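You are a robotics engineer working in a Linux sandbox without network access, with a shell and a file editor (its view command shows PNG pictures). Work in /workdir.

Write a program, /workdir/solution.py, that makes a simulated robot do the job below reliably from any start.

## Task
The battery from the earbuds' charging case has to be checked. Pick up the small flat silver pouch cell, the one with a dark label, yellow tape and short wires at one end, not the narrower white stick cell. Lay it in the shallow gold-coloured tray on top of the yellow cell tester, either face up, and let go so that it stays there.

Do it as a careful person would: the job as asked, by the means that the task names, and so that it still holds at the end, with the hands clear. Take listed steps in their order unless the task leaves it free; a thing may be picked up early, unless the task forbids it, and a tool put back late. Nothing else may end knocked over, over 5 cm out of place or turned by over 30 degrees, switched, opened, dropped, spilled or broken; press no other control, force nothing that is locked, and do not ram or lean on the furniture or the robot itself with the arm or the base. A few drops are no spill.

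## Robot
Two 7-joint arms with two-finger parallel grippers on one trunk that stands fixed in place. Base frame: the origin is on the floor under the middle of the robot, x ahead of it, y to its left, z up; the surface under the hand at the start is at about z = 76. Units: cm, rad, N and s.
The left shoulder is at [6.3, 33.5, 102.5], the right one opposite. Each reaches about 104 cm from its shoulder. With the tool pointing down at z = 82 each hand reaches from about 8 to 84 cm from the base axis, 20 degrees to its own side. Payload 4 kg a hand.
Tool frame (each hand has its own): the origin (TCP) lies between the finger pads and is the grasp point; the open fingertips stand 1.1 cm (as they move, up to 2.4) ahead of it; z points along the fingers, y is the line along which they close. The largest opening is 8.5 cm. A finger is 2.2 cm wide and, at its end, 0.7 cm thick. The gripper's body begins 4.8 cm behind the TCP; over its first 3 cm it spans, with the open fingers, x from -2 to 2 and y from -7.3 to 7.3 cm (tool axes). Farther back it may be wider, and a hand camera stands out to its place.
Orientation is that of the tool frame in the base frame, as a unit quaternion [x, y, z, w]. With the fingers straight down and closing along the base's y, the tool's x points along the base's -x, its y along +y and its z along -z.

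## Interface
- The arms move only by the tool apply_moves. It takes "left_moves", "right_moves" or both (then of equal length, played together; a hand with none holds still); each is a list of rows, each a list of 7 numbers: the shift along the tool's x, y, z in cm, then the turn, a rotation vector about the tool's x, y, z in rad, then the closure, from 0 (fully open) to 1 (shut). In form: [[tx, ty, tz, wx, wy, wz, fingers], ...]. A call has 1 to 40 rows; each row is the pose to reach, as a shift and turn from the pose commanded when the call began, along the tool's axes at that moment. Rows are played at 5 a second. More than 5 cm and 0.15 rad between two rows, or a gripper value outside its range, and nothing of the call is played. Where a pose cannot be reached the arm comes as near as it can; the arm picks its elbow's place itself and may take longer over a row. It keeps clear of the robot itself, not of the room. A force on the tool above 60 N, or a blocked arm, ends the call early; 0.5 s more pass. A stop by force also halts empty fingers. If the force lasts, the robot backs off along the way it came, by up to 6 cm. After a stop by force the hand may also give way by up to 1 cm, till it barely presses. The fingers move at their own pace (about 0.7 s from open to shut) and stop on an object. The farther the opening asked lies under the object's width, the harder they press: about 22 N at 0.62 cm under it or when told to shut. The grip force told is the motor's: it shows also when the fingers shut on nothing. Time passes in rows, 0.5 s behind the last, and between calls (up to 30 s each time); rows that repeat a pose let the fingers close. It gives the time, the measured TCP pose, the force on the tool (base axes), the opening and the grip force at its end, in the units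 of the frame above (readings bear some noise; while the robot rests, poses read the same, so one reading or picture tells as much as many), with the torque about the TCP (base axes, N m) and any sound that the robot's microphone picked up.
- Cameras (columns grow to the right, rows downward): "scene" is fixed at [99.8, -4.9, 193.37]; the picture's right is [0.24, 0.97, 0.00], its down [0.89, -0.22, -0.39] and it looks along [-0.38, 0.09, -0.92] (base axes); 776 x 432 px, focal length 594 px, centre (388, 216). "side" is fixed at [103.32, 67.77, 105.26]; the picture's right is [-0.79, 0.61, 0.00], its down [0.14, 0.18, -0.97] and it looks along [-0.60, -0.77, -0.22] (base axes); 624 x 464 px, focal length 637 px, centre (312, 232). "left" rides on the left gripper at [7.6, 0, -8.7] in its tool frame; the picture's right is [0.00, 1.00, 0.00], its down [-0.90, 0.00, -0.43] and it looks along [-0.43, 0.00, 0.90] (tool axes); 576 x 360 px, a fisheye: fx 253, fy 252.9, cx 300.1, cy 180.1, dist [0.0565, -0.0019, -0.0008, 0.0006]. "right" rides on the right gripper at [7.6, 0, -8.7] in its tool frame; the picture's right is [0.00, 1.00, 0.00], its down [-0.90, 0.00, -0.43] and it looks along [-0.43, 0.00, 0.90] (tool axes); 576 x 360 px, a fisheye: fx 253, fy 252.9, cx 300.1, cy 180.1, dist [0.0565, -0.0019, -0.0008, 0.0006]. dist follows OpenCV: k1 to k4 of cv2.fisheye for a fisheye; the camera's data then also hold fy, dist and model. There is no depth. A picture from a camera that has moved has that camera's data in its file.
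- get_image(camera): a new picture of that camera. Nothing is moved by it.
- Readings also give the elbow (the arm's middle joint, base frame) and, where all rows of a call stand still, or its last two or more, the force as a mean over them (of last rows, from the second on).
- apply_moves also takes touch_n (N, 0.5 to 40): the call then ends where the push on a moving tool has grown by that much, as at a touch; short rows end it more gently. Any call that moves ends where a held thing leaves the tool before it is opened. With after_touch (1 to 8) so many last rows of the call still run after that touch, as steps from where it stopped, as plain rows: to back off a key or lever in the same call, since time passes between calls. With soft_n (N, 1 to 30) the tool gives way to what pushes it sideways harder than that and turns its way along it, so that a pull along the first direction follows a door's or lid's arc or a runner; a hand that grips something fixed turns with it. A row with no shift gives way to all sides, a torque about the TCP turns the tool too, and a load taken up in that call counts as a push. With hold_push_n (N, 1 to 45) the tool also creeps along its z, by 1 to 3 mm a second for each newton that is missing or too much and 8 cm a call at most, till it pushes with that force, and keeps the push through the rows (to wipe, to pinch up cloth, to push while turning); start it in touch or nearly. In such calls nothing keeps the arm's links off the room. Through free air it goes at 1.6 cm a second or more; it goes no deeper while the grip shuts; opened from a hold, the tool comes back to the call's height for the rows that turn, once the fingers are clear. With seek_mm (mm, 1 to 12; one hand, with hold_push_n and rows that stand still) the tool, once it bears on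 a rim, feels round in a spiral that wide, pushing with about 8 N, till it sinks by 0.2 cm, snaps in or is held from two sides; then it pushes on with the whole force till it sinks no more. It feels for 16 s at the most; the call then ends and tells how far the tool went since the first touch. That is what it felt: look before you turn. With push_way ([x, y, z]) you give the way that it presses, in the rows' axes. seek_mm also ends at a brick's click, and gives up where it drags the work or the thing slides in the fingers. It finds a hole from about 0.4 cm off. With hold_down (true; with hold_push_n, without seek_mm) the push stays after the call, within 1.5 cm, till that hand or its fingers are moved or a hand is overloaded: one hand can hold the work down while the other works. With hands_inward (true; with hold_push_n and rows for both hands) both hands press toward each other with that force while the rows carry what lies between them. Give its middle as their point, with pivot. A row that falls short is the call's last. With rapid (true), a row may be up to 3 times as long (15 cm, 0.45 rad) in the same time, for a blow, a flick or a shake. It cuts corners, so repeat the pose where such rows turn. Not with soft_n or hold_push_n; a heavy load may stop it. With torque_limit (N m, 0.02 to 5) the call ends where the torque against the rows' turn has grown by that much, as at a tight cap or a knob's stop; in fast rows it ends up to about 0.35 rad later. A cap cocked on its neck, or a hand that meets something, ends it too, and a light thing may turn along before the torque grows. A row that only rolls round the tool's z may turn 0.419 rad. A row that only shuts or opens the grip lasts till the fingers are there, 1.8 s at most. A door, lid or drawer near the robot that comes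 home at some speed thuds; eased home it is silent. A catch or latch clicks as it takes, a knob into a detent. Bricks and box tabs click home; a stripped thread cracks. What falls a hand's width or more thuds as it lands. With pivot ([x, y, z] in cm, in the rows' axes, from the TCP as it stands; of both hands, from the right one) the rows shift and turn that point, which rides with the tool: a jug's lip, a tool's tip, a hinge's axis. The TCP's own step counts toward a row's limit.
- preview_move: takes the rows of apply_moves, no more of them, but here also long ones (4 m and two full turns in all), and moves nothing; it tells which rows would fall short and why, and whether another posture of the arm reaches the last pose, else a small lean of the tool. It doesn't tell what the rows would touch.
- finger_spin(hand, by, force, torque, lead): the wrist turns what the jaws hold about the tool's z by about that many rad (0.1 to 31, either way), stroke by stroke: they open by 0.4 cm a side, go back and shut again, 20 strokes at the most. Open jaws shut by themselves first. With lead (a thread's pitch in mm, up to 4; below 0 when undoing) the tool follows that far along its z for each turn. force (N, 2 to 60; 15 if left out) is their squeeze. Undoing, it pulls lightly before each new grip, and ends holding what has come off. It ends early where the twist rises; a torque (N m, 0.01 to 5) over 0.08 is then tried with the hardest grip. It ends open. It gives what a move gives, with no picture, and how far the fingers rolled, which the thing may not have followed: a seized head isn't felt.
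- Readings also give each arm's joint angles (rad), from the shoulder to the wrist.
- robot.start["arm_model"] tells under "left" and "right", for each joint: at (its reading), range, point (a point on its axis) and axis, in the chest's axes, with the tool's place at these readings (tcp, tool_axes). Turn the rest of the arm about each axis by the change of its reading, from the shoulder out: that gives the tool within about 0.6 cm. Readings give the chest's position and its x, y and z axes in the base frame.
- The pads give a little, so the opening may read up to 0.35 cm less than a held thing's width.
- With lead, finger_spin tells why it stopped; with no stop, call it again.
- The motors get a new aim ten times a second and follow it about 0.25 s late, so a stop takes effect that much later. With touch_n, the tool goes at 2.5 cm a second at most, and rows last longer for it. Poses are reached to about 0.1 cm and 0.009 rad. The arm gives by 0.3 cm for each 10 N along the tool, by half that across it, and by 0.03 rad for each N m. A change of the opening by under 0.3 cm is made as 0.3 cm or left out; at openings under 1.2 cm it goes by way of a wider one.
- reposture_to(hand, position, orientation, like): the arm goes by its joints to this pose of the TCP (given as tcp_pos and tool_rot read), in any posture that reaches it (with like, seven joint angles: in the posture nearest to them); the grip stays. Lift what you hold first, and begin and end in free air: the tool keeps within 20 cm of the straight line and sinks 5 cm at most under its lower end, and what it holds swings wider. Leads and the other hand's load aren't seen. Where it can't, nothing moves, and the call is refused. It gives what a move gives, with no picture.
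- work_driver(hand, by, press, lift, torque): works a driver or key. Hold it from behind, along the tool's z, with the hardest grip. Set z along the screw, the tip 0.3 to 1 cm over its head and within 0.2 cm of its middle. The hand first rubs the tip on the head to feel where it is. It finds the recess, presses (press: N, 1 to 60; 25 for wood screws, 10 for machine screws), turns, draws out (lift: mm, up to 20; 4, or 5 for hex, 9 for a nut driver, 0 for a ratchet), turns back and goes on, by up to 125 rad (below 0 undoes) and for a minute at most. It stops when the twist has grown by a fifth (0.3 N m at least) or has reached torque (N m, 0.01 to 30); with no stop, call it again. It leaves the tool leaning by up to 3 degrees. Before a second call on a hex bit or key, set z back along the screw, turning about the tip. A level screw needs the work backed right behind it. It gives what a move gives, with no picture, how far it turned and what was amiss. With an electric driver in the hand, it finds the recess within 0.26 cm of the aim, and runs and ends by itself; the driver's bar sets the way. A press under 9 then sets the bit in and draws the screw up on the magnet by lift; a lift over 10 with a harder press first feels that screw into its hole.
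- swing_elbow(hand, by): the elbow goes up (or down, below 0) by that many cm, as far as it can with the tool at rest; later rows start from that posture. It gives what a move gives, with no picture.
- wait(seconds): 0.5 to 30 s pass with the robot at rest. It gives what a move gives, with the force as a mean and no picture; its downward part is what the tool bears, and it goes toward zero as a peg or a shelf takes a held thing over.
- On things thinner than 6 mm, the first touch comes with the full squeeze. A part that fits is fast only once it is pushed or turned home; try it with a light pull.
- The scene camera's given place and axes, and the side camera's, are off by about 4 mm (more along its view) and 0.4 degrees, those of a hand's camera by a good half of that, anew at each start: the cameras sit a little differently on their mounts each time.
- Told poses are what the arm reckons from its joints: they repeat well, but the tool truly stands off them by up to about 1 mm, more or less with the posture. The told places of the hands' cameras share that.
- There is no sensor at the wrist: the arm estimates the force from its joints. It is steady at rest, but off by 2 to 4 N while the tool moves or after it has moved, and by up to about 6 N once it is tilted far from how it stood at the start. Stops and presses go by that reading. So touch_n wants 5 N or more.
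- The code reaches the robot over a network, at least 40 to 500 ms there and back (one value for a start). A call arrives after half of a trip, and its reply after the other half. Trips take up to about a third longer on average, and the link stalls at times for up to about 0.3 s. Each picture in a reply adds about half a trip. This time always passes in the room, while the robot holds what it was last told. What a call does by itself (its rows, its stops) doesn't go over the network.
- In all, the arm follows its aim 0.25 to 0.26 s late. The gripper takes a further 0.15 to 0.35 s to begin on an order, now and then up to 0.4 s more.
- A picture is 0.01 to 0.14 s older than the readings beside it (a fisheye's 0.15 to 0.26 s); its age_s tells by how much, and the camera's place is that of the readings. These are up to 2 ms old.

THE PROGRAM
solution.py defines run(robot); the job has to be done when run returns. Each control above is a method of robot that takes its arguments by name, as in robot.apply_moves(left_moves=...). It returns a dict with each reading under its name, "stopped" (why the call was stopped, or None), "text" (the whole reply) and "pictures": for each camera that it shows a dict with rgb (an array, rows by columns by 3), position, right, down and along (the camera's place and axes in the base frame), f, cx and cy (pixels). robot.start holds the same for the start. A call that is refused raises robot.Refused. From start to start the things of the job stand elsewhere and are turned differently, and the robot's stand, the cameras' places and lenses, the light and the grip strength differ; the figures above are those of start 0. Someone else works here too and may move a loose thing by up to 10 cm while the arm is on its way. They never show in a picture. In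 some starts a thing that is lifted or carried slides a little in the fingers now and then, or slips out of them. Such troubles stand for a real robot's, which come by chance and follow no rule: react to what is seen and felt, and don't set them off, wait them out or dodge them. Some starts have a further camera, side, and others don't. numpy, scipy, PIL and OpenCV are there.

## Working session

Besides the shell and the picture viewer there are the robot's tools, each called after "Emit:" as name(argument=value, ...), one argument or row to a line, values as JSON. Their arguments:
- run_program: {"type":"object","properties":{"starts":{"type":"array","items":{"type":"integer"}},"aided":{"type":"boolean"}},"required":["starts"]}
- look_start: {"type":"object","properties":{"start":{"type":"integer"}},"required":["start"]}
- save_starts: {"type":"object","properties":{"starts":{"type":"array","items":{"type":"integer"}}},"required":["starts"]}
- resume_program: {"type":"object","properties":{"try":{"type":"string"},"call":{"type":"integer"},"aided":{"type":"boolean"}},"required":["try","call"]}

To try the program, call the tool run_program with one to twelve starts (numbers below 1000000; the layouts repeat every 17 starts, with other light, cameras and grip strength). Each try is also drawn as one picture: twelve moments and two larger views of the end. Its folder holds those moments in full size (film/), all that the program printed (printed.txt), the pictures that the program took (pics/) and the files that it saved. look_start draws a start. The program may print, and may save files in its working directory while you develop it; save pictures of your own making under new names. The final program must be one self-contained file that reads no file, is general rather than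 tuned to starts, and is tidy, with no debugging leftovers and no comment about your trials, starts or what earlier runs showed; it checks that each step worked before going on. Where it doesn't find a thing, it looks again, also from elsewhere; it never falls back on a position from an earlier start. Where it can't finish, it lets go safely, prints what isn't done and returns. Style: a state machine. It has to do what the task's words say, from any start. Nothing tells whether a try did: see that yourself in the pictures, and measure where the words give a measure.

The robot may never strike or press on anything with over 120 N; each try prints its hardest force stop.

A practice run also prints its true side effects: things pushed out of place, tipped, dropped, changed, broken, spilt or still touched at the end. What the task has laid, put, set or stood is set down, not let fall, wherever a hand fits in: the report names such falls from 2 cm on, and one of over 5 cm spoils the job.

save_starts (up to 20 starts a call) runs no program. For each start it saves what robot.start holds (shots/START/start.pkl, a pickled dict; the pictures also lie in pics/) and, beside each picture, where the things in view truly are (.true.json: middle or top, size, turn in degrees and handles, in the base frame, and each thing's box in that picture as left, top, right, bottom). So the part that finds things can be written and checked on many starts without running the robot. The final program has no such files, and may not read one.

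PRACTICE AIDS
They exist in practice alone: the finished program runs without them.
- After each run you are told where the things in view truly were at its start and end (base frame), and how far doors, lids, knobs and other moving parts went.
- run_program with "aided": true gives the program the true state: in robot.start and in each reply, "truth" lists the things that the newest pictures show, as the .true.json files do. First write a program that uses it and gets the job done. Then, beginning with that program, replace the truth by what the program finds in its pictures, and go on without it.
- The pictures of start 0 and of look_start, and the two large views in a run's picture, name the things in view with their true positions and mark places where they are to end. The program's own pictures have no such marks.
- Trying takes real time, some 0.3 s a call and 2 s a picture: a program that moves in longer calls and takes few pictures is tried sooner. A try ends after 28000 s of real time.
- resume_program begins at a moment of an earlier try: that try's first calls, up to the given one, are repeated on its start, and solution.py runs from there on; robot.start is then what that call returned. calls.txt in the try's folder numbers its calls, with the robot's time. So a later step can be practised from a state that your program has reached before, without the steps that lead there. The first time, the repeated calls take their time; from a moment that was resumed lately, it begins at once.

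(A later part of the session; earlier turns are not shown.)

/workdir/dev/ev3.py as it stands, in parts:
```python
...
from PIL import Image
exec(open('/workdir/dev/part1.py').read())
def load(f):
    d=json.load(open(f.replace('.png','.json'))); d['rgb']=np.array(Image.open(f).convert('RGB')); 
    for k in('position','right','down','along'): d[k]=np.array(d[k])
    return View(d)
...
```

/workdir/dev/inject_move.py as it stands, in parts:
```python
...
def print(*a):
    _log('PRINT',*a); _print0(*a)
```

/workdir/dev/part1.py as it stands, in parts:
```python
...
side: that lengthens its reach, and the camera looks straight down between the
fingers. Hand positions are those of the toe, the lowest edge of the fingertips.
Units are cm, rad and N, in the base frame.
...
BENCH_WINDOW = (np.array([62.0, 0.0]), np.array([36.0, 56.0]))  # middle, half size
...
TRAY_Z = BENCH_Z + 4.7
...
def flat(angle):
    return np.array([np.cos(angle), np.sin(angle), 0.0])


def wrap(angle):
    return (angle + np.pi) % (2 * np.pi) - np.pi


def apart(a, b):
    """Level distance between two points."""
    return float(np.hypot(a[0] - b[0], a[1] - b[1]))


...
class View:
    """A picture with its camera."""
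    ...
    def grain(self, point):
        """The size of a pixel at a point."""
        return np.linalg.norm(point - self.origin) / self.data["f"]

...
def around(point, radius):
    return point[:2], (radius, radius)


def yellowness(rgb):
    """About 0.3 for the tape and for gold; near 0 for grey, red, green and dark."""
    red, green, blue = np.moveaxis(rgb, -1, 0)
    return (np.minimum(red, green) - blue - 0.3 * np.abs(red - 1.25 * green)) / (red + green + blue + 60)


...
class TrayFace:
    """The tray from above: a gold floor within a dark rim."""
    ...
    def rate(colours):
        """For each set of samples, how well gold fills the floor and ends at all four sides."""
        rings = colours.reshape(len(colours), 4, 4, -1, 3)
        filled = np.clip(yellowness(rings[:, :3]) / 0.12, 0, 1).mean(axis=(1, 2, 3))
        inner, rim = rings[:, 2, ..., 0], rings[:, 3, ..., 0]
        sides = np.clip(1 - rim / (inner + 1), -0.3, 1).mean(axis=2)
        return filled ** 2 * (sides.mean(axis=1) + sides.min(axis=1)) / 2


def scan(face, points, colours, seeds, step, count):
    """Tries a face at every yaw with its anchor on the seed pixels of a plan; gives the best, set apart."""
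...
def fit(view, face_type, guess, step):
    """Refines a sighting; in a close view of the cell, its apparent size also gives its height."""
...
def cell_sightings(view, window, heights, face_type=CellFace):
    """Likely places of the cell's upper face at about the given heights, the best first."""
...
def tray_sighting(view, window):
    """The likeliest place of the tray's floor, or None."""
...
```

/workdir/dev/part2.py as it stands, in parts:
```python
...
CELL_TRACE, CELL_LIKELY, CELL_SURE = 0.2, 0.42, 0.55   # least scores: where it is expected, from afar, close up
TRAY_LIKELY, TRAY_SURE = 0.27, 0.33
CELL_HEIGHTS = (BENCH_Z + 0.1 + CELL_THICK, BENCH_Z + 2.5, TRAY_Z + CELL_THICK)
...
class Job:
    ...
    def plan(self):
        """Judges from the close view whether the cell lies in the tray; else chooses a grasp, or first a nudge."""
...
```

Emit:
run_program(
  starts=[5,12],
  aided=true,
)

```text
start 5: the program ran to its end; ended at 102 s after 60 calls; force stops 0; side effects: none; picture: runs/021_start5/film.png
truly, at the start (base frame, cm): pouch cell middle [70.7, 15.5, 76.4], turned 39.0 degrees; cell tester tray top [76.5, -18.0, 80.7], turned -90.0 degrees; silicone ear tip middle [68.0, -26.0, 76.3], turned -98.0 degrees; cell test button middle [73.0, -20.9, 78.4], slid to -0.0 (shut 0.0, open 0.2); charging circuit board middle [69.5, -35.5, 76.2], turned -104.0 degrees; cell tester middle [76.5, -18.0, 78.6], turned -90.0 degrees; cleaning brush middle [66.0, -1.9, 76.7], turned -88.0 degrees; precision screwdriver middle [69.6, -3.1, 76.4], turned 76.0 degrees; charging circuit board middle [76.0, -36.5, 76.2], turned -82.0 degrees; metal spudger middle [72.2, -3.5, 76.2], turned -102.0 degrees; alcohol dispenser middle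 [84.5, -30.0, 79.9], turned -90.0 degrees; braided usb plug middle [67.1, 53.3, 76.3], turned -6.0 degrees; rubber band middle [69.7, 52.3, 76.1]; braided usb cable middle [69.2, 53.5, 74.0]; rubber band middle [71.3, 53.1, 76.1]; cleaning cloth middle [81.9, -4.6, 77.2], its own corners [[78.3, 2.0, 76.3], [77.8, 1.4, 76.9], [76.1, 0.9, 77.2], [78.3, 2.0, 78.0]], 28% lying open
truly, at the end (base frame, cm): pouch cell middle [76.9, -17.8, 81.0], turned 12.0 degrees; cell tester tray top [76.5, -18.0, 80.7], turned -90.0 degrees; silicone ear tip middle [68.0, -26.0, 76.3], turned -98.0 degrees; cell test button middle [73.0, -20.9, 78.4], slid to -0.0 (shut 0.0, open 0.2); cell tester middle [76.5, -18.0, 78.6], turned -90.0 degrees; charging circuit board middle [69.5, -35.5, 76.2], turned -104.0 degrees; cleaning brush middle [66.0, -1.9, 76.7], turned -88.0 degrees; precision screwdriver middle [69.6, -3.1, 76.4], turned 76.0 degrees; charging circuit board middle [76.0, -36.5, 76.2], turned -82.0 degrees; metal spudger middle [72.2, -3.5, 76.2], turned -102.0 degrees; alcohol dispenser middle [84.5, -30.0, 79.9], turned -90.0 degrees; rubber band middle [68.2, 43.6, 76.3]; rubber band middle [68.9, 42.1, 76.4]; blue charging case lid middle [66.4, 24.3, 77.4], turned to -0.0 degrees (shut 0.0, open 105.0); braided usb plug middle [67.1, 53.3, 76.3], turned -6.0 degrees; cleaning cloth middle [81.9, -4.6, 77.2], its own corners [[78.3, 2.0, 76.3], [77.8, 1.4, 76.9], [76.1, 0.9, 77.2], [78.3, 2.0, 78.0]], 28% lying open
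truly, parts that move: cell test button slides from 0 (shut) to 2 (open) mm: -0 at the start, -0 to -0 on the way, -0 at the end; blue charging case lid turns from 0 (shut) to 105 (open) degrees: -0 at the start, -0 to -0 on the way, -0 at the end; tweezer leaf turns from 0 (shut) to 3 (open) degrees: 3 at the start, 3 to 3 on the way, 3 at the end; pliers handle turns from 0 (shut) to 25 (open) degrees: -0 at the start, -0 to -0 on the way, -0 at the end; white charging case lid turns from 0 (shut) to 105 (open) degrees: -0 at the start, -0 to -0 on the way, -0 at the end
Done: the pouch cell lies in the tester's tray.

start 12: the program ran to its end; ended at 66 s after 43 calls; force stops 0; side effects: none; picture: runs/021_start12/film.png
truly, at the start (base frame, cm): pouch cell middle [65.3, 18.0, 76.4], turned 101.0 degrees; cell tester tray top [71.5, -13.0, 80.7], turned -90.0 degrees; blue charging case lid middle [61.4, 29.3, 77.4], turned to -0.0 degrees (shut 0.0, open 105.0); silicone ear tip middle [63.0, -21.0, 76.3], turned -98.0 degrees; earbud charging case middle [63.8, 29.4, 77.4], turned 93.0 degrees; charging circuit board middle [64.5, -30.5, 76.2], turned -104.0 degrees; cell test button middle [68.0, -15.9, 78.4], slid to -0.0 (shut 0.0, open 0.2); tweezer leaf middle [67.8, 27.7, 76.5], turned to 3.0 degrees (shut 0.0, open 3.0); tweezers middle [67.0, 27.5, 76.2], turned -152.0 degrees; steel prying pick middle [69.5, 23.2, 76.3], turned 1.0 degrees; cell tester middle [71.5, -13.0, 78.6], turned -90.0 degrees; torn rubber mat middle [69.8, 24.7, 76.1], turned -90.0 degrees; charging circuit board middle [71.0, -31.5, 76.2], turned -82.0 degrees; earbud circuit board middle [74.0, 29.6, 77.3], turned 75.0 degrees; opened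 earbud middle [73.6, 30.2, 76.7], turned 75.0 degrees; pliers handle middle [71.5, 15.6, 76.5], turned to -0.0 degrees (shut 0.0, open 25.0)
truly, at the end (base frame, cm): pouch cell middle [71.9, -12.9, 81.0], turned 17.0 degrees; cell tester tray top [71.5, -13.0, 80.7], turned -90.0 degrees; silicone ear tip middle [63.0, -21.0, 76.3], turned -98.0 degrees; cell test button middle [68.0, -15.9, 78.4], slid to -0.0 (shut 0.0, open 0.2); charging circuit board middle [64.5, -30.5, 76.2], turned -104.0 degrees; cell tester middle [71.5, -13.0, 78.6], turned -90.0 degrees; blue charging case lid middle [61.4, 29.3, 77.4], turned to -0.0 degrees (shut 0.0, open 105.0); charging circuit board middle [71.0, -31.5, 76.2], turned -82.0 degrees; cleaning brush middle [61.0, 3.1, 76.7], turned -88.0 degrees; precision screwdriver middle [64.6, 1.9, 76.4], turned 76.0 degrees; rubber band middle [63.2, 48.6, 76.3]; rubber band middle [63.9, 47.1, 76.4]; earbud charging case middle [63.8, 29.4, 77.4], turned 93.0 degrees; alcohol dispenser middle [79.5, -25.0, 79.9], turned -90.0 degrees; metal spudger middle [67.2, 1.5, 76.2], turned -102.0 degrees; braided usb plug middle [62.1, 58.3, 76.3], turned -6.0 degrees
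truly, parts that move: blue charging case lid turns from 0 (shut) to 105 (open) degrees: -0 at the start, -0 to -0 on the way, -0 at the end; cell test button slides from 0 (shut) to 2 (open) mm: -0 at the start, -0 to -0 on the way, -0 at the end; tweezer leaf turns from 0 (shut) to 3 (open) degrees: 3 at the start, 3 to 3 on the way, 3 at the end; pliers handle turns from 0 (shut) to 25 (open) degrees: -0 at the start, -0 to -0 on the way, -0 at the end; white charging case lid turns from 0 (shut) to 105 (open) degrees: -0 at the start, -0 to -0 on the way, -0 at the end
Done: the pouch cell lies in the tester's tray.
```

```bash
cd /workdir; for d in runs/021*; do grep -v "^ " $d/log.txt | cut -c1-130; echo; done
```

```text
search t 12.4 cell None tray  
survey t 12.4 cell ([65.49, 17.5, 76.65], 101, 0.89) tray ([71.69, -13.22, 80.7], 90, 0.4) 
inspect t 14.8 cell ([65.84, 17.32, 76.54], 101, 0.91) tray  
plan t 14.8 cell ([65.84, 17.32, 76.65], 101, 0.91) tray  ('right', array([101.,  33.,   0.]), array([-0.3,  0. ]), 2.38, np.float
approach t 36.2 cell ([65.36, 17.33, 76.65], 101, 0.65) tray  
take t 42.2 cell ([65.36, 17.33, 76.65], 101, 0.65) tray  
carry t 48.8 cell ([65.36, 17.33, 76.65], 101, 0.65) tray ([71.69, -13.22, 80.7], 90, 0.4) 
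aim t 50.6 cell ([65.36, 17.33, 76.65], 101, 0.65) tray ([71.65, -13.03, 80.7], 90, 0.5) 
lay t 58.6 cell ([70.98, -13.2, 81.34], 101, 0.65) tray  
inspect t 60.6 cell ([71.32, -13.1, 80.0], 17, 0.8) tray  
plan t 60.6 cell ([71.21, -13.14, 81.25], 17, 0.8) tray  ('right', array([101.,  33.,   0.]), array([-0.3,  0. ]), 2.38, np.float6
withdraw t 65.6 cell ([71.38, -13.0, 81.25], 17, 0.8) tray  

search t 15.5 cell None tray  
survey t 15.5 cell ([69.9, 14.34, 76.65], 39, 0.87) tray ([76.3, -18.89, 80.7], 90, 0.35) 
inspect t 18.7 cell ([70.54, 15.03, 76.53], 39, 0.91) tray  
plan t 18.7 cell ([70.53, 15.03, 76.65], 39, 0.91) tray  ('left', array([39., 25.,  0.]), array([-0.3,  0. ]), 2.38, np.float64(0.
approach t 25.5 cell ([70.27, 15.08, 76.65], 39, 0.82) tray  
take t 31.8 cell ([70.27, 15.08, 76.65], 39, 0.82) tray  
carry t 31.8 cell ([70.27, 15.08, 76.65], 39, 0.82) tray ([76.29, -18.9, 80.7], 91, 0.34) 
aim t 31.8 cell ([70.27, 15.08, 76.65], 39, 0.82) tray ([76.29, -18.9, 80.7], 91, 0.34) 
hand_over t 45.2 cell ([56.1, 15.01, 76.59], 39, 0.82) tray  
inspect t 47.6 cell ([56.36, 14.91, 76.94], -19, 0.86) tray  
plan t 47.6 cell ([56.38, 14.9, 76.65], -19, 0.86) tray  ('right', array([-19.,  25.,   0.]), array([-0.3,  0. ]), 2.38, np.float6
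approach t 70.2 cell ([56.24, 14.95, 76.65], -19, 0.66) tray  
take t 76.8 cell ([56.24, 14.95, 76.65], -19, 0.66) tray  
carry t 82.7 cell ([56.24, 14.95, 76.65], -19, 0.66) tray ([76.29, -18.89, 80.7], 90, 0.35) 
aim t 84.7 cell ([56.24, 14.95, 76.65], -19, 0.66) tray ([76.8, -17.88, 80.7], 90, 0.34) 
lay t 94.3 cell ([76.13, -17.99, 81.31], -19, 0.66) tray  
inspect t 96.6 cell ([76.39, -17.88, 81.15], 13, 0.87) tray  
plan t 96.6 cell ([76.38, -17.88, 81.25], 13, 0.87) tray  ('right', array([-19.,  25.,   0.]), array([-0.3,  0. ]), 2.38, np.float
withdraw t 102.0 cell ([76.62, -17.85, 81.25], 13, 0.78) tray  
```

```bash
cd /workdir; for d in runs/*; do [ -f $d/log.txt ] && echo $d $(grep -E "^survey" $d/log.txt | head -1 | sed -E 's/.*tray \(\[[^]]*\], -?[0-9]+, ([0-9.]+)\).*/\1/') $(grep -E "^aim" $d/log.txt | sed -E 's/.*tray \(\[[^]]*\], -?[0-9]+, ([0-9.]+)\).*/\1/' | tr '\n' ' '); done | sed 's/runs\///' | cut -c1-60 | column -c 200; ls shots | wc -l
```

```text
37bash: column: command not found
```

```bash
cd /workdir/dev; cat > ev6.py <<'E'
from ev3 import *
from multiprocessing import Pool
import os
# tray score in every hand picture taken 6..16 cm from the tray, and scene pictures; tray place from the last scene picture
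def job(d):
    fs=sorted(glob.glob(d+'/pics/*_scene.png'))
    s=tray_sighting(load(fs[0]),BENCH_WINDOW); out=[]
    if s is None: return d,None
    for f in sorted(glob.glob(d+'/pics/*_left.png')+glob.glob(d+'/pics/*_right.png'))[2:14]:
        v=load(f)
        if 7<apart(v.origin,s.point)<14 and v.origin[2]<98:
            t=tray_sighting(v,around(s.point,16)); out.append(None if t is None else round(float(t.score),2))
    return d[14:],round(float(s.score),2),out
ds=sorted(glob.glob('/workdir/runs/00[4-9]*')+glob.glob('/workdir/runs/01[3-7]*'))
with Pool(8) as p:
    for x in p.map(job,ds): print(x)
E
python3 ev6.py
```

```text
('004_start10', 0.4, [])
('004_start11', 0.32, [])
('004_start12', 0.4, [])
('004_start13', 0.64, [])
('004_start14', 0.58, [])
('004_start15', 0.56, [])
('004_start16', 0.59, [])
('004_start6', 0.59, [])
('004_start7', 0.62, [])
('004_start9', 0.59, [])
('006_start17', 0.44, [])
('006_start25', 0.38, [0.4])
('007_start37', 0.57, [])
('007_start38', 0.51, [])
('007_start39', 0.47, [0.44])
('007_start40', 0.54, [])
('007_start41', 0.56, [])
('007_start42', 0.41, [0.38])
('007_start43', 0.64, [])
('007_start44', 0.41, [])
('007_start45', 0.47, [])
('007_start46', 0.52, [])
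('007_start47', 0.51, [])
('007_start48', 0.63, [])
('008_start1', 0.39, [])
('008_start2', 0.4, [])
('008_start3', 0.53, [])
('008_start4', 0.52, [])
('009_start5', 0.33, [])
('009_start7', 0.62, [])
('009_start8', 0.57, [])
('013_start5', 0.33, [])
('013_start7', 0.62, [])
('013_start8', 0.57, [])
('014_start11', 0.32, [])
('014_start13', 0.64, [])
('014_start2', 0.4, [])
('015_start1', 0.39, [0.36])
('015_start14', 0.58, [])
('015_start3', 0.53, [0.49, 0.46])
('015_start6', 0.59, [])
('016_start12', 0.4, [])
('016_start16', 0.59, [])
('016_start8', 0.57, [0.38])
('017_start1', 0.39, [0.35])
('017_start14', 0.58, [])
```

```bash
cd /workdir/dev; cat > ev6.py <<'E'
from ev3 import *
from multiprocessing import Pool
def all_trays(view, window):
    step = 0.2
    points, colours = view.plan(window, TRAY_Z, step)
    seeds = cv2.blur((yellowness(colours) > 0.1).astype(np.float32), (25, 25)) > 0.65
    return points,colours,seeds
def best_elsewhere(view,p):
    points,colours,seeds=all_trays(view,BENCH_WINDOW)
    seeds&=np.linalg.norm((points-p)[...,:2],axis=-1)>7
    face = TrayFace(view.grain(points.mean(axis=(0, 1))), 0.8)
    f=[fit(view, TrayFace, g, 0.3) for g in scan(face, points, colours, seeds, 0.2, 2)]
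    return max([x.score for x in f if apart(x.point,p)>3],default=0)
def job(d):
    fs=sorted(glob.glob(d+'/pics/*_scene.png'))
    v=load(fs[0]); s=tray_sighting(v,BENCH_WINDOW); out=[]; fp=[best_elsewhere(v,s.point)]
    for f in glob.glob(d+'/pics/000_side.png'): fp.append(best_elsewhere(load(f),s.point))
    for f in sorted(glob.glob(d+'/pics/*_left.png')+glob.glob(d+'/pics/*_right.png'))[:9]:
        v=load(f); fp.append(best_elsewhere(v,s.point))
        if 3<apart(v.origin,s.point)<10 and v.origin[2]<98:
            t=tray_sighting(v,around(s.point,16)); out.append(None if t is None else round(float(t.score),2))
    return d[14:],round(float(s.score),2),out,'fp',round(float(max(fp)),2),int(np.argmax(fp))
ds=sorted(glob.glob('/workdir/runs/00[4-9]*')+glob.glob('/workdir/runs/016*'))
with Pool(8) as p:
    for x in p.map(job,ds): print(*x)
E
time python3 ev6.py
```

```text
004_start10 0.4 [] fp 0.21 4
004_start11 0.32 [] fp 0.1 2
004_start12 0.4 [] fp 0.16 2
004_start13 0.64 [] fp 0.19 10
004_start14 0.58 [] fp 0.1 1
004_start15 0.56 [] fp 0.23 10
004_start16 0.59 [] fp 0.09 10
004_start6 0.59 [] fp 0.31 9
004_start7 0.62 [] fp 0.3 5
004_start9 0.59 [] fp 0.13 1
006_start17 0.44 [0.45] fp 0.17 2
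006_start25 0.38 [0.52, 0.58, 0.4] fp 0.19 1
007_start37 0.57 [0.55] fp 0.21 4
007_start38 0.51 [] fp 0.3 1
007_start39 0.47 [0.44] fp 0.28 4
007_start40 0.54 [0.42, 0.51] fp 0.44 6
007_start41 0.56 [0.61] fp 0.12 6
007_start42 0.41 [0.38] fp 0.13 1
007_start43 0.64 [0.58] fp 0.16 4
007_start44 0.41 [0.44] fp 0.19 4
007_start45 0.47 [0.47] fp 0.19 4
007_start46 0.52 [0.54] fp 0.22 1
007_start47 0.51 [0.62] fp 0.27 6
007_start48 0.63 [] fp 0.18 4
008_start1 0.39 [] fp 0.27 6
008_start2 0.4 [] fp 0.38 6
008_start3 0.53 [] fp 0.12 4
008_start4 0.52 [] fp 0.2 5
009_start5 0.33 [0.43, 0.41] fp 0.28 4
009_start7 0.62 [] fp 0.15 2
009_start8 0.57 [] fp 0.14 1
016_start12 0.4 [0.51, None] fp 0.16 2
016_start16 0.59 [0.45, None] fp 0.09 6
016_start8 0.57 [0.38] fp 0.14 1
real	0m10.156s
user	0m18.644s
sys	0m1.259s
```

```bash
cd /workdir/dev; cat > ev7.py <<'E'
import re
src=open('ev6.py').read(); exec(src[:src.index('def job')])
def job(f):
    v=load(f); s=tray_sighting(v,BENCH_WINDOW)
    c=cell_sightings(v,BENCH_WINDOW,[76.65])
    c2=[x for x in c if apart(x.point,c[0].point)>2]
    return round(float(s.score),2),round(float(best_elsewhere(v,s.point)),2),round(float(c[0].score),2),round(float(c2[0].score),2)
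fs=sorted(glob.glob('/workdir/shots/*/pics/*scene.png')+glob.glob('/workdir/runs/007*/pics/000_scene.png'))
with Pool(8) as p: r=np.array(p.map(job,fs))
print(len(r)); 
for k in range(4): print(np.sort(r[:,k]).tolist())
E
python3 ev7.py; ls /workdir/shots
```

```text
49
[0.32, 0.33, 0.36, 0.36, 0.38, 0.39, 0.4, 0.4, 0.4, 0.41, 0.41, 0.44, 0.46, 0.46, 0.46, 0.47, 0.47, 0.47, 0.47, 0.47, 0.47, 0.47, 0.51, 0.51, 0.52, 0.52, 0.53, 0.53, 0.54, 0.54, 0.56, 0.56, 0.56, 0.57, 0.57, 0.58, 0.58, 0.59, 0.59, 0.59, 0.61, 0.61, 0.61, 0.62, 0.63, 0.63, 0.64, 0.64, 0.69]
[0.0, 0.0, 0.0, 0.0, 0.0, 0.0, 0.0, 0.0, 0.0, 0.0, 0.0, 0.0, 0.0, 0.0, 0.0, 0.0, 0.0, 0.0, 0.0, 0.0, 0.0, 0.0, 0.0, 0.0, 0.0, 0.0, 0.0, 0.0, 0.0, 0.0, 0.0, 0.0, 0.0, 0.0, 0.0, 0.0, 0.0, 0.0, 0.0, 0.0, 0.0, 0.0, 0.0, 0.0, 0.0, 0.0, 0.0, 0.0, 0.0]
[0.57, 0.71, 0.73, 0.76, 0.78, 0.78, 0.78, 0.78, 0.79, 0.79, 0.8, 0.81, 0.81, 0.81, 0.81, 0.82, 0.82, 0.82, 0.82, 0.84, 0.84, 0.84, 0.84, 0.85, 0.85, 0.85, 0.86, 0.86, 0.86, 0.87, 0.87, 0.87, 0.87, 0.88, 0.88, 0.88, 0.88, 0.89, 0.89, 0.89, 0.89, 0.91, 0.91, 0.91, 0.92, 0.93, 0.93, 0.93, 0.94]
[0.23, 0.24, 0.24, 0.25, 0.25, 0.25, 0.25, 0.25, 0.26, 0.26, 0.26, 0.26, 0.26, 0.26, 0.27, 0.27, 0.27, 0.27, 0.27, 0.27, 0.27, 0.27, 0.28, 0.28, 0.28, 0.28, 0.28, 0.29, 0.29, 0.29, 0.29, 0.29, 0.29, 0.29, 0.3, 0.31, 0.31, 0.31, 0.31, 0.31, 0.32, 0.33, 0.33, 0.34, 0.34, 0.34, 0.36, 0.37, 0.38]
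0
1
10
11
12
13
14
15
16
17
18
19
2
20
21
22
23
24
25
26
27
28
29
3
30
31
32
33
34
35
36
4
5
6
7
8
9
```

```bash
cd /workdir/dev; sed -i 's/TRAY_LIKELY, TRAY_SURE = 0.27, 0.33/TRAY_LIKELY, TRAY_SURE = 0.2, 0.26/' part2.py; grep -n "TRAY_LIKELY, " part2.py; cat ev2.py | head -30
```

```text
316:TRAY_LIKELY, TRAY_SURE = 0.2, 0.26
import sys,time,glob,pickle
from part1 import *
def body(T):
    c=T['pouch cell']; yaw=np.radians(c['yaw']); b=np.array(c['centre'])-0.69*flat(yaw); b[2]+=0.27
    return b,yaw
for d in sorted(glob.glob('../runs/00[34]_*')):
    def L(tag): return pickle.load(open(sorted(glob.glob(f'{d}/shot*_{tag}_left.pkl'))[0],'rb'))
    p,st,T=L('look'); R=Rotation.from_quat(st['left_tool_rot']).as_matrix()
    sh,m=camera_shift(View(p),np.array(st['left_tcp_pos']),R)
    out='%s sh%+.2f(%.2f)'%(d.split('start')[1].rjust(2),sh,m.max())
    for tag in ('look','hover','low','down','lift','check'):
        p,st,T=L(tag); R=Rotation.from_quat(st['left_tool_rot']).as_matrix(); v=View(p,sh); b,yaw=body(T)
        F=cell_sightings(v,around(b,14 if tag in('look','hover') else 4),[b[2]])
        if not F: out+=' | --'; continue
        f=F[0]; e=f.point-b; hd=np.array([R[0,0],R[1,0],0]); hd/=np.linalg.norm(hd)
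        out+=' | %.2f'%f.score
        if tag in('look','hover','low','lift'): out+=' %+.2f %+.2f %+.2f %+.0f'%(e@hd,e@R[:,1],e[2],np.degrees(wrap(f.yaw-yaw)))
        if tag in('look','check'): out+=' b%.2f'%max([g.score for g in F if apart(g.point,b)>2]+[0])
    for tag in ('pre','check'):
        p,st,T=L(tag); tt=np.array(T['cell tester tray']['top']); tr=tray_sighting(View(p,sh),around(tt,14))
        out+=' | T%.2f %.1f %+.1f'%(tr.score,apart(tr.point,tt),tr.point[2]-80.7)
    print(out)
```

Emit:
save_starts(
  starts=[1000,1001,1002,1003,1004,1005,1006,1007,1008,1009,1010,1011,1012,1013,1014,1015,1016,1017,1018,1019],
)

```text
shots/1000: start.pkl, pics/000_scene.true.json, pics/000_right.true.json, pics/000_left.true.json, pics/000_side.true.json
shots/1001: start.pkl, pics/000_scene.true.json, pics/000_right.true.json, pics/000_left.true.json, pics/000_side.true.json
shots/1002: start.pkl, pics/000_scene.true.json, pics/000_right.true.json, pics/000_left.true.json, pics/000_side.true.json
shots/1003: start.pkl, pics/000_scene.true.json, pics/000_right.true.json, pics/000_left.true.json, pics/000_side.true.json
shots/1004: start.pkl, pics/000_scene.true.json, pics/000_right.true.json, pics/000_left.true.json, pics/000_side.true.json
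shots/1005: start.pkl, pics/000_scene.true.json, pics/000_right.true.json, pics/000_left.true.json, pics/000_side.true.json
shots/1006: start.pkl, pics/000_scene.true.json, pics/000_right.true.json, pics/000_left.true.json, pics/000_side.true.json
shots/1007: start.pkl, pics/000_scene.true.json, pics/000_right.true.json, pics/000_left.true.json, pics/000_side.true.json
shots/1008: start.pkl, pics/000_scene.true.json, pics/000_right.true.json, pics/000_left.true.json, pics/000_side.true.json
shots/1009: start.pkl, pics/000_scene.true.json, pics/000_right.true.json, pics/000_left.true.json, pics/000_side.true.json
shots/1010: start.pkl, pics/000_scene.true.json, pics/000_right.true.json, pics/000_left.true.json, pics/000_side.true.json
shots/1011: start.pkl, pics/000_scene.true.json, pics/000_right.true.json, pics/000_left.true.json, pics/000_side.true.json
shots/1012: start.pkl, pics/000_scene.true.json, pics/000_right.true.json, pics/000_left.true.json, pics/000_side.true.json
shots/1013: start.pkl, pics/000_scene.true.json, pics/000_right.true.json, pics/000_left.true.json, pics/000_side.true.json
shots/1014: start.pkl, pics/000_scene.true.json, pics/000_right.true.json, pics/000_left.true.json, pics/000_side.true.json
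shots/1015: start.pkl, pics/000_scene.true.json, pics/000_right.true.json, pics/000_left.true.json, pics/000_side.true.json
shots/1016: start.pkl, pics/000_scene.true.json, pics/000_right.true.json, pics/000_left.true.json, pics/000_side.true.json
shots/1017: start.pkl, pics/000_scene.true.json, pics/000_right.true.json, pics/000_left.true.json, pics/000_side.true.json
shots/1018: start.pkl, pics/000_scene.true.json, pics/000_right.true.json, pics/000_left.true.json, pics/000_side.true.json
shots/1019: start.pkl, pics/000_scene.true.json, pics/000_right.true.json, pics/000_left.true.json, pics/000_side.true.json
```

Emit:
save_starts(
  starts=[2000,2001,2002,2003,2004,2005,2006,2007,2008,2009,2010,2011,2012,2013,2014,2015,2016,2017,2018,2019],
)

```text
shots/2000: start.pkl, pics/000_scene.true.json, pics/000_right.true.json, pics/000_left.true.json, pics/000_side.true.json
shots/2001: start.pkl, pics/000_scene.true.json, pics/000_right.true.json, pics/000_left.true.json, pics/000_side.true.json
shots/2002: start.pkl, pics/000_scene.true.json, pics/000_right.true.json, pics/000_left.true.json, pics/000_side.true.json
shots/2003: start.pkl, pics/000_scene.true.json, pics/000_right.true.json, pics/000_left.true.json, pics/000_side.true.json
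shots/2004: start.pkl, pics/000_scene.true.json, pics/000_right.true.json, pics/000_left.true.json, pics/000_side.true.json
shots/2005: start.pkl, pics/000_scene.true.json, pics/000_right.true.json, pics/000_left.true.json, pics/000_side.true.json
shots/2006: start.pkl, pics/000_scene.true.json, pics/000_right.true.json, pics/000_left.true.json, pics/000_side.true.json
shots/2007: start.pkl, pics/000_scene.true.json, pics/000_right.true.json, pics/000_left.true.json, pics/000_side.true.json
shots/2008: start.pkl, pics/000_scene.true.json, pics/000_right.true.json, pics/000_left.true.json, pics/000_side.true.json
shots/2009: start.pkl, pics/000_scene.true.json, pics/000_right.true.json, pics/000_left.true.json, pics/000_side.true.json
shots/2010: start.pkl, pics/000_scene.true.json, pics/000_right.true.json, pics/000_left.true.json, pics/000_side.true.json
shots/2011: start.pkl, pics/000_scene.true.json, pics/000_right.true.json, pics/000_left.true.json, pics/000_side.true.json
shots/2012: start.pkl, pics/000_scene.true.json, pics/000_right.true.json, pics/000_left.true.json, pics/000_side.true.json
shots/2013: start.pkl, pics/000_scene.true.json, pics/000_right.true.json, pics/000_left.true.json, pics/000_side.true.json
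shots/2014: start.pkl, pics/000_scene.true.json, pics/000_right.true.json, pics/000_left.true.json, pics/000_side.true.json
shots/2015: start.pkl, pics/000_scene.true.json, pics/000_right.true.json, pics/000_left.true.json, pics/000_side.true.json
shots/2016: start.pkl, pics/000_scene.true.json, pics/000_right.true.json, pics/000_left.true.json, pics/000_side.true.json
shots/2017: start.pkl, pics/000_scene.true.json, pics/000_right.true.json, pics/000_left.true.json, pics/000_side.true.json
shots/2018: start.pkl, pics/000_scene.true.json, pics/000_right.true.json, pics/000_left.true.json, pics/000_side.true.json
shots/2019: start.pkl, pics/000_scene.true.json, pics/000_right.true.json, pics/000_left.true.json, pics/000_side.true.json
```

Emit:
save_starts(
  starts=[3000,3001,3002,3003,3004,3005,3006,3007,3008,3009,3010,3011,3012,3013,3014,3015,3016,3017,3018,3019],
)

```text
shots/3000: start.pkl, pics/000_scene.true.json, pics/000_right.true.json, pics/000_left.true.json, pics/000_side.true.json
shots/3001: start.pkl, pics/000_scene.true.json, pics/000_right.true.json, pics/000_left.true.json, pics/000_side.true.json
shots/3002: start.pkl, pics/000_scene.true.json, pics/000_right.true.json, pics/000_left.true.json, pics/000_side.true.json
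shots/3003: start.pkl, pics/000_scene.true.json, pics/000_right.true.json, pics/000_left.true.json, pics/000_side.true.json
shots/3004: start.pkl, pics/000_scene.true.json, pics/000_right.true.json, pics/000_left.true.json, pics/000_side.true.json
shots/3005: start.pkl, pics/000_scene.true.json, pics/000_right.true.json, pics/000_left.true.json, pics/000_side.true.json
shots/3006: start.pkl, pics/000_scene.true.json, pics/000_right.true.json, pics/000_left.true.json, pics/000_side.true.json
shots/3007: start.pkl, pics/000_scene.true.json, pics/000_right.true.json, pics/000_left.true.json, pics/000_side.true.json
shots/3008: start.pkl, pics/000_scene.true.json, pics/000_right.true.json, pics/000_left.true.json, pics/000_side.true.json
shots/3009: start.pkl, pics/000_scene.true.json, pics/000_right.true.json, pics/000_left.true.json, pics/000_side.true.json
shots/3010: start.pkl, pics/000_scene.true.json, pics/000_right.true.json, pics/000_left.true.json, pics/000_side.true.json
shots/3011: start.pkl, pics/000_scene.true.json, pics/000_right.true.json, pics/000_left.true.json, pics/000_side.true.json
shots/3012: start.pkl, pics/000_scene.true.json, pics/000_right.true.json, pics/000_left.true.json, pics/000_side.true.json
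shots/3013: start.pkl, pics/000_scene.true.json, pics/000_right.true.json, pics/000_left.true.json, pics/000_side.true.json
shots/3014: start.pkl, pics/000_scene.true.json, pics/000_right.true.json, pics/000_left.true.json, pics/000_side.true.json
shots/3015: start.pkl, pics/000_scene.true.json, pics/000_right.true.json, pics/000_left.true.json, pics/000_side.true.json
shots/3016: start.pkl, pics/000_scene.true.json, pics/000_right.true.json, pics/000_left.true.json, pics/000_side.true.json
shots/3017: start.pkl, pics/000_scene.true.json, pics/000_right.true.json, pics/000_left.true.json, pics/000_side.true.json
shots/3018: start.pkl, pics/000_scene.true.json, pics/000_right.true.json, pics/000_left.true.json, pics/000_side.true.json
shots/3019: start.pkl, pics/000_scene.true.json, pics/000_right.true.json, pics/000_left.true.json, pics/000_side.true.json
```

```bash
cd /workdir/dev; cat > ev8.py <<'E'
from ev3 import *
from multiprocessing import Pool
def job(d):
    T=json.load(open(d+'/pics/000_scene.true.json')); T=T['things'] if isinstance(T,dict) else T
    T={t['name']:t for t in T}; out=[d.split('/')[-1]]
    if 'pouch cell' not in T: return out+['hidden']
    c=T['pouch cell']; b=np.array(c['centre'])-0.69*flat(np.radians(c['yaw'])); tt=np.array(T['cell tester tray']['top'])
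    for cam in('scene','left'):
        v=load(f'{d}/pics/000_{cam}.png'); s=tray_sighting(v,BENCH_WINDOW); r=cell_sightings(v,BENCH_WINDOW,[76.65])
        good=max([x.score for x in r if apart(x.point,b)<2]+[0]); bad=max([x.score for x in r if apart(x.point,b)>=2]+[0])
        out+=[round(float(x),2) for x in ((s.score,apart(s.point,tt)) if s else (0,0))+(good,bad)]
    return out
with Pool(8) as p: r=p.map(job,sorted(glob.glob('/workdir/shots/????')))
print([x for x in r if len(x)<5]); r=[x for x in r if len(x)>5]
for k,n,sg in((1,'scene tray',1),(2,'err',-1),(3,'scene cell',1),(4,'scene fp',-1),(7,'left cell',1),(8,'left fp',-1)):
    print(n,[(x[0],x[k]) for x in sorted(r,key=lambda x:sg*x[k])[:6]])
E
python3 ev8.py
```

```text
[]
scene tray [('1007', 0.19), ('2010', 0.26), ('3004', 0.32), ('2008', 0.35), ('3000', 0.35), ('1001', 0.36)]
err [('2004', 1.26), ('2003', 1.22), ('2001', 1.14), ('2006', 1.08), ('3003', 1.03), ('1018', 0.99)]
scene cell [('1009', 0.57), ('1008', 0.72), ('2019', 0.73), ('3015', 0.74), ('3003', 0.76), ('2012', 0.78)]
scene fp [('3004', 0.41), ('1016', 0.4), ('3008', 0.4), ('3003', 0.37), ('1007', 0.34), ('1006', 0.33)]
left cell [('1007', 0.0), ('1014', 0.0), ('1016', 0.0), ('2001', 0.0), ('2002', 0.0), ('2005', 0.0)]
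left fp [('2000', 0.61), ('2006', 0.58), ('3015', 0.55), ('3017', 0.55), ('1006', 0.54), ('2015', 0.54)]
```

```bash
cd /workdir/dev; cat > ev9.py <<'E'
from ev3 import *
ims=[]
for d in ('1007','2010','3004','1009','1000'):
    d='/workdir/shots/'+d
    T=json.load(open(d+'/pics/000_scene.true.json')); T=T['things'] if isinstance(T,dict) else T
    T={t['name']:t for t in T}; v=load(d+'/pics/000_scene.png')
    a=v.plan(around(np.array(T['cell tester tray']['top']),7),80.7,0.05)[1]; b=v.plan(around(np.array(T['pouch cell']['centre']),7),76.6,0.05)[1]
    print(a[140,120],yellowness(a[140,120]))
    ims.append(np.vstack([a,b]))
Image.fromarray(np.hstack(ims).astype(np.uint8)).save('/tmp/m.png')
E
python3 ev9.py
```

```text
[106.58411   86.28799   29.864557] 0.198208
[119.63793   89.50528   29.172958] 0.19444276
[118.25952  93.31146  32.33512] 0.19904268
[146.68423  114.29425   46.157555] 0.18247123
[218.94217 169.4881   58.78592] 0.21406566
```

View /tmp/m.png

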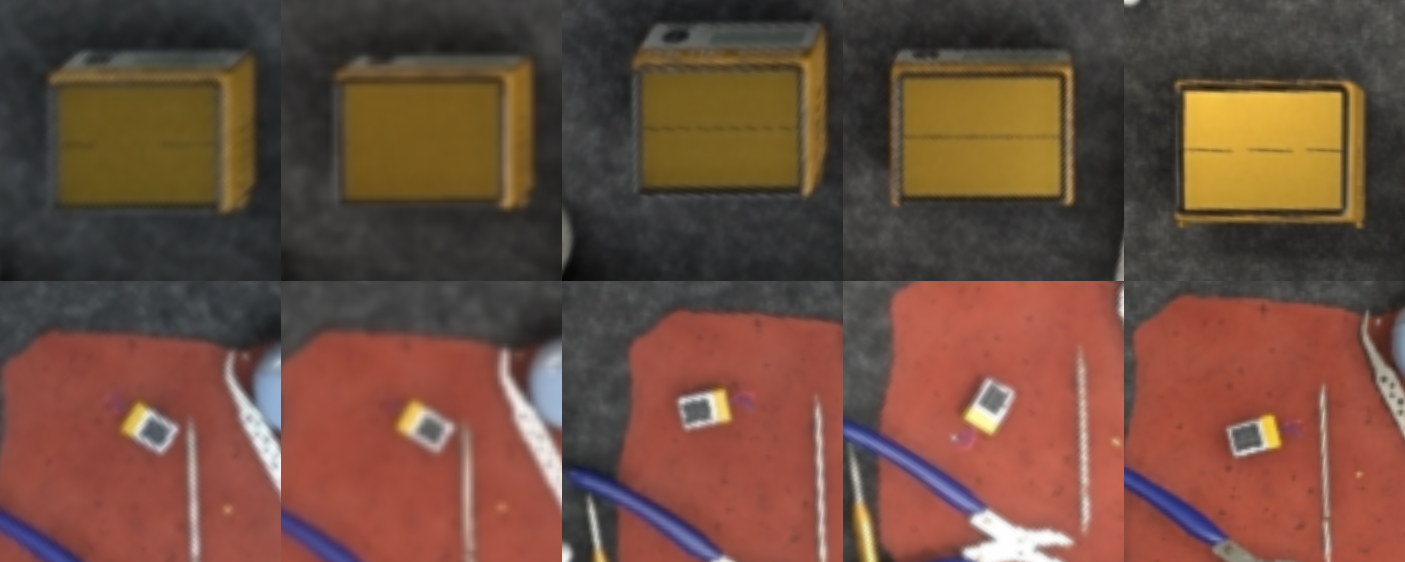

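```bash
cd /workdir/dev; cp part1.py part1_v3.py; python3 - <<'E'
p=open('part1.py').read()
a="""        inner, rim = rings[:, 2, ..., 0], rings[:, 3, ..., 0]
        sides = np.clip(1 - rim / (inner + 1), -0.3, 1).mean(axis=2)
"""
b="""        gold = np.maximum(rings[..., 0] - rings[..., 2], 0)
        sides = np.clip(1 - gold[:, 3] / (gold[:, 2] + 1), -0.3, 1).mean(axis=2)
"""
assert a in p
open('part1.py','w').write(p.replace(a,b))
E
cat > ev10.py <<'E'
import sys
from ev3 import *
import pickle
exec(open(sys.argv[1]).read())
def load(f):
    d=json.load(open(f.replace('.png','.json'))); d['rgb']=np.array(Image.open(f).convert('RGB'))
    for k in('position','right','down','along'): d[k]=np.array(d[k])
    return View(d)
src=open('ev6.py').read(); exec(src[src.index('from multi'):src.index('def job')])
def job(d):
    T=json.load(open(d+'/pics/000_scene.true.json')); T=T['things'] if isinstance(T,dict) else T
    tt=np.array({t['name']:t for t in T}['cell tester tray']['top']); out=[]
    for cam in('scene','left','right','side'):
        try: v=load(f'{d}/pics/000_{cam}.png')
        except: out+=[np.nan]*3; continue
        s=tray_sighting(v,around(tt,8))
        out+=[*((s.score,apart(s.point,tt)) if s else (np.nan,np.nan)),best_elsewhere(v,tt)]
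    return out
def job2(d):
    out=[]
    for tag in('pre','check'):
        p,st,T=pickle.load(open(sorted(glob.glob(f'{d}/shot*_{tag}_left.pkl'))[0],'rb')); tt=np.array(T['cell tester tray']['top']); tr=tray_sighting(View(p),around(tt,14))
        out+=[tr.score,apart(tr.point,tt),abs(np.degrees(wrap(2*(tr.yaw-np.pi/2))/2))]
    return out
with Pool(8) as p:
    r=np.array(p.map(job,sorted(glob.glob('/workdir/shots/*')))); q=np.array(p.map(job2,sorted(glob.glob('/workdir/runs/00[34]_*'))))
np.set_printoptions(linewidth=200,suppress=True)
print('scene, left, right, side: score err fp'); print(np.nanpercentile(r,[0,5,50,95,100],axis=0).round(2)); print(np.percentile(q,[0,50,100],axis=0).round(2))
E
python3 ev10.py part1_v3.py; python3 ev10.py part1.py
```

```text
scene, left, right, side: score err fp
[[0.19 0.05 0.   0.05 0.15 0.   0.11 0.04 0.   0.04 0.12 0.  ]
 [0.34 0.13 0.   0.09 0.2  0.   0.19 0.1  0.   0.07 0.2  0.  ]
 [0.52 0.48 0.   0.24 0.88 0.09 0.42 0.39 0.   0.33 0.74 0.09]
 [0.67 1.1  0.   0.33 6.46 0.16 0.53 1.79 0.   0.67 6.48 0.17]
 [0.7  1.57 0.   0.35 7.41 0.2  0.58 4.23 0.   0.74 7.97 0.29]]
[[0.37 0.06 0.08 0.41 0.03 0.01]
 [0.54 0.21 0.31 0.51 0.22 0.17]
 [0.66 0.65 0.86 0.65 0.72 0.53]]
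scene, left, right, side: score err fp
[[0.3  0.04 0.   0.17 0.03 0.   0.32 0.03 0.   0.21 0.09 0.  ]
 [0.43 0.17 0.   0.22 0.22 0.   0.36 0.08 0.   0.27 0.2  0.  ]
 [0.59 0.49 0.   0.34 1.11 0.18 0.5  0.39 0.   0.59 0.68 0.23]
 [0.69 1.14 0.   0.45 6.92 0.34 0.61 2.78 0.   0.84 6.35 0.39]
 [0.74 1.59 0.   0.48 9.46 0.37 0.74 3.32 0.   0.88 7.92 0.47]]
[[0.57 0.05 0.02 0.57 0.02 0.  ]
 [0.83 0.16 0.21 0.72 0.2  0.22]
 [0.94 0.62 0.43 0.89 0.66 0.47]]
```

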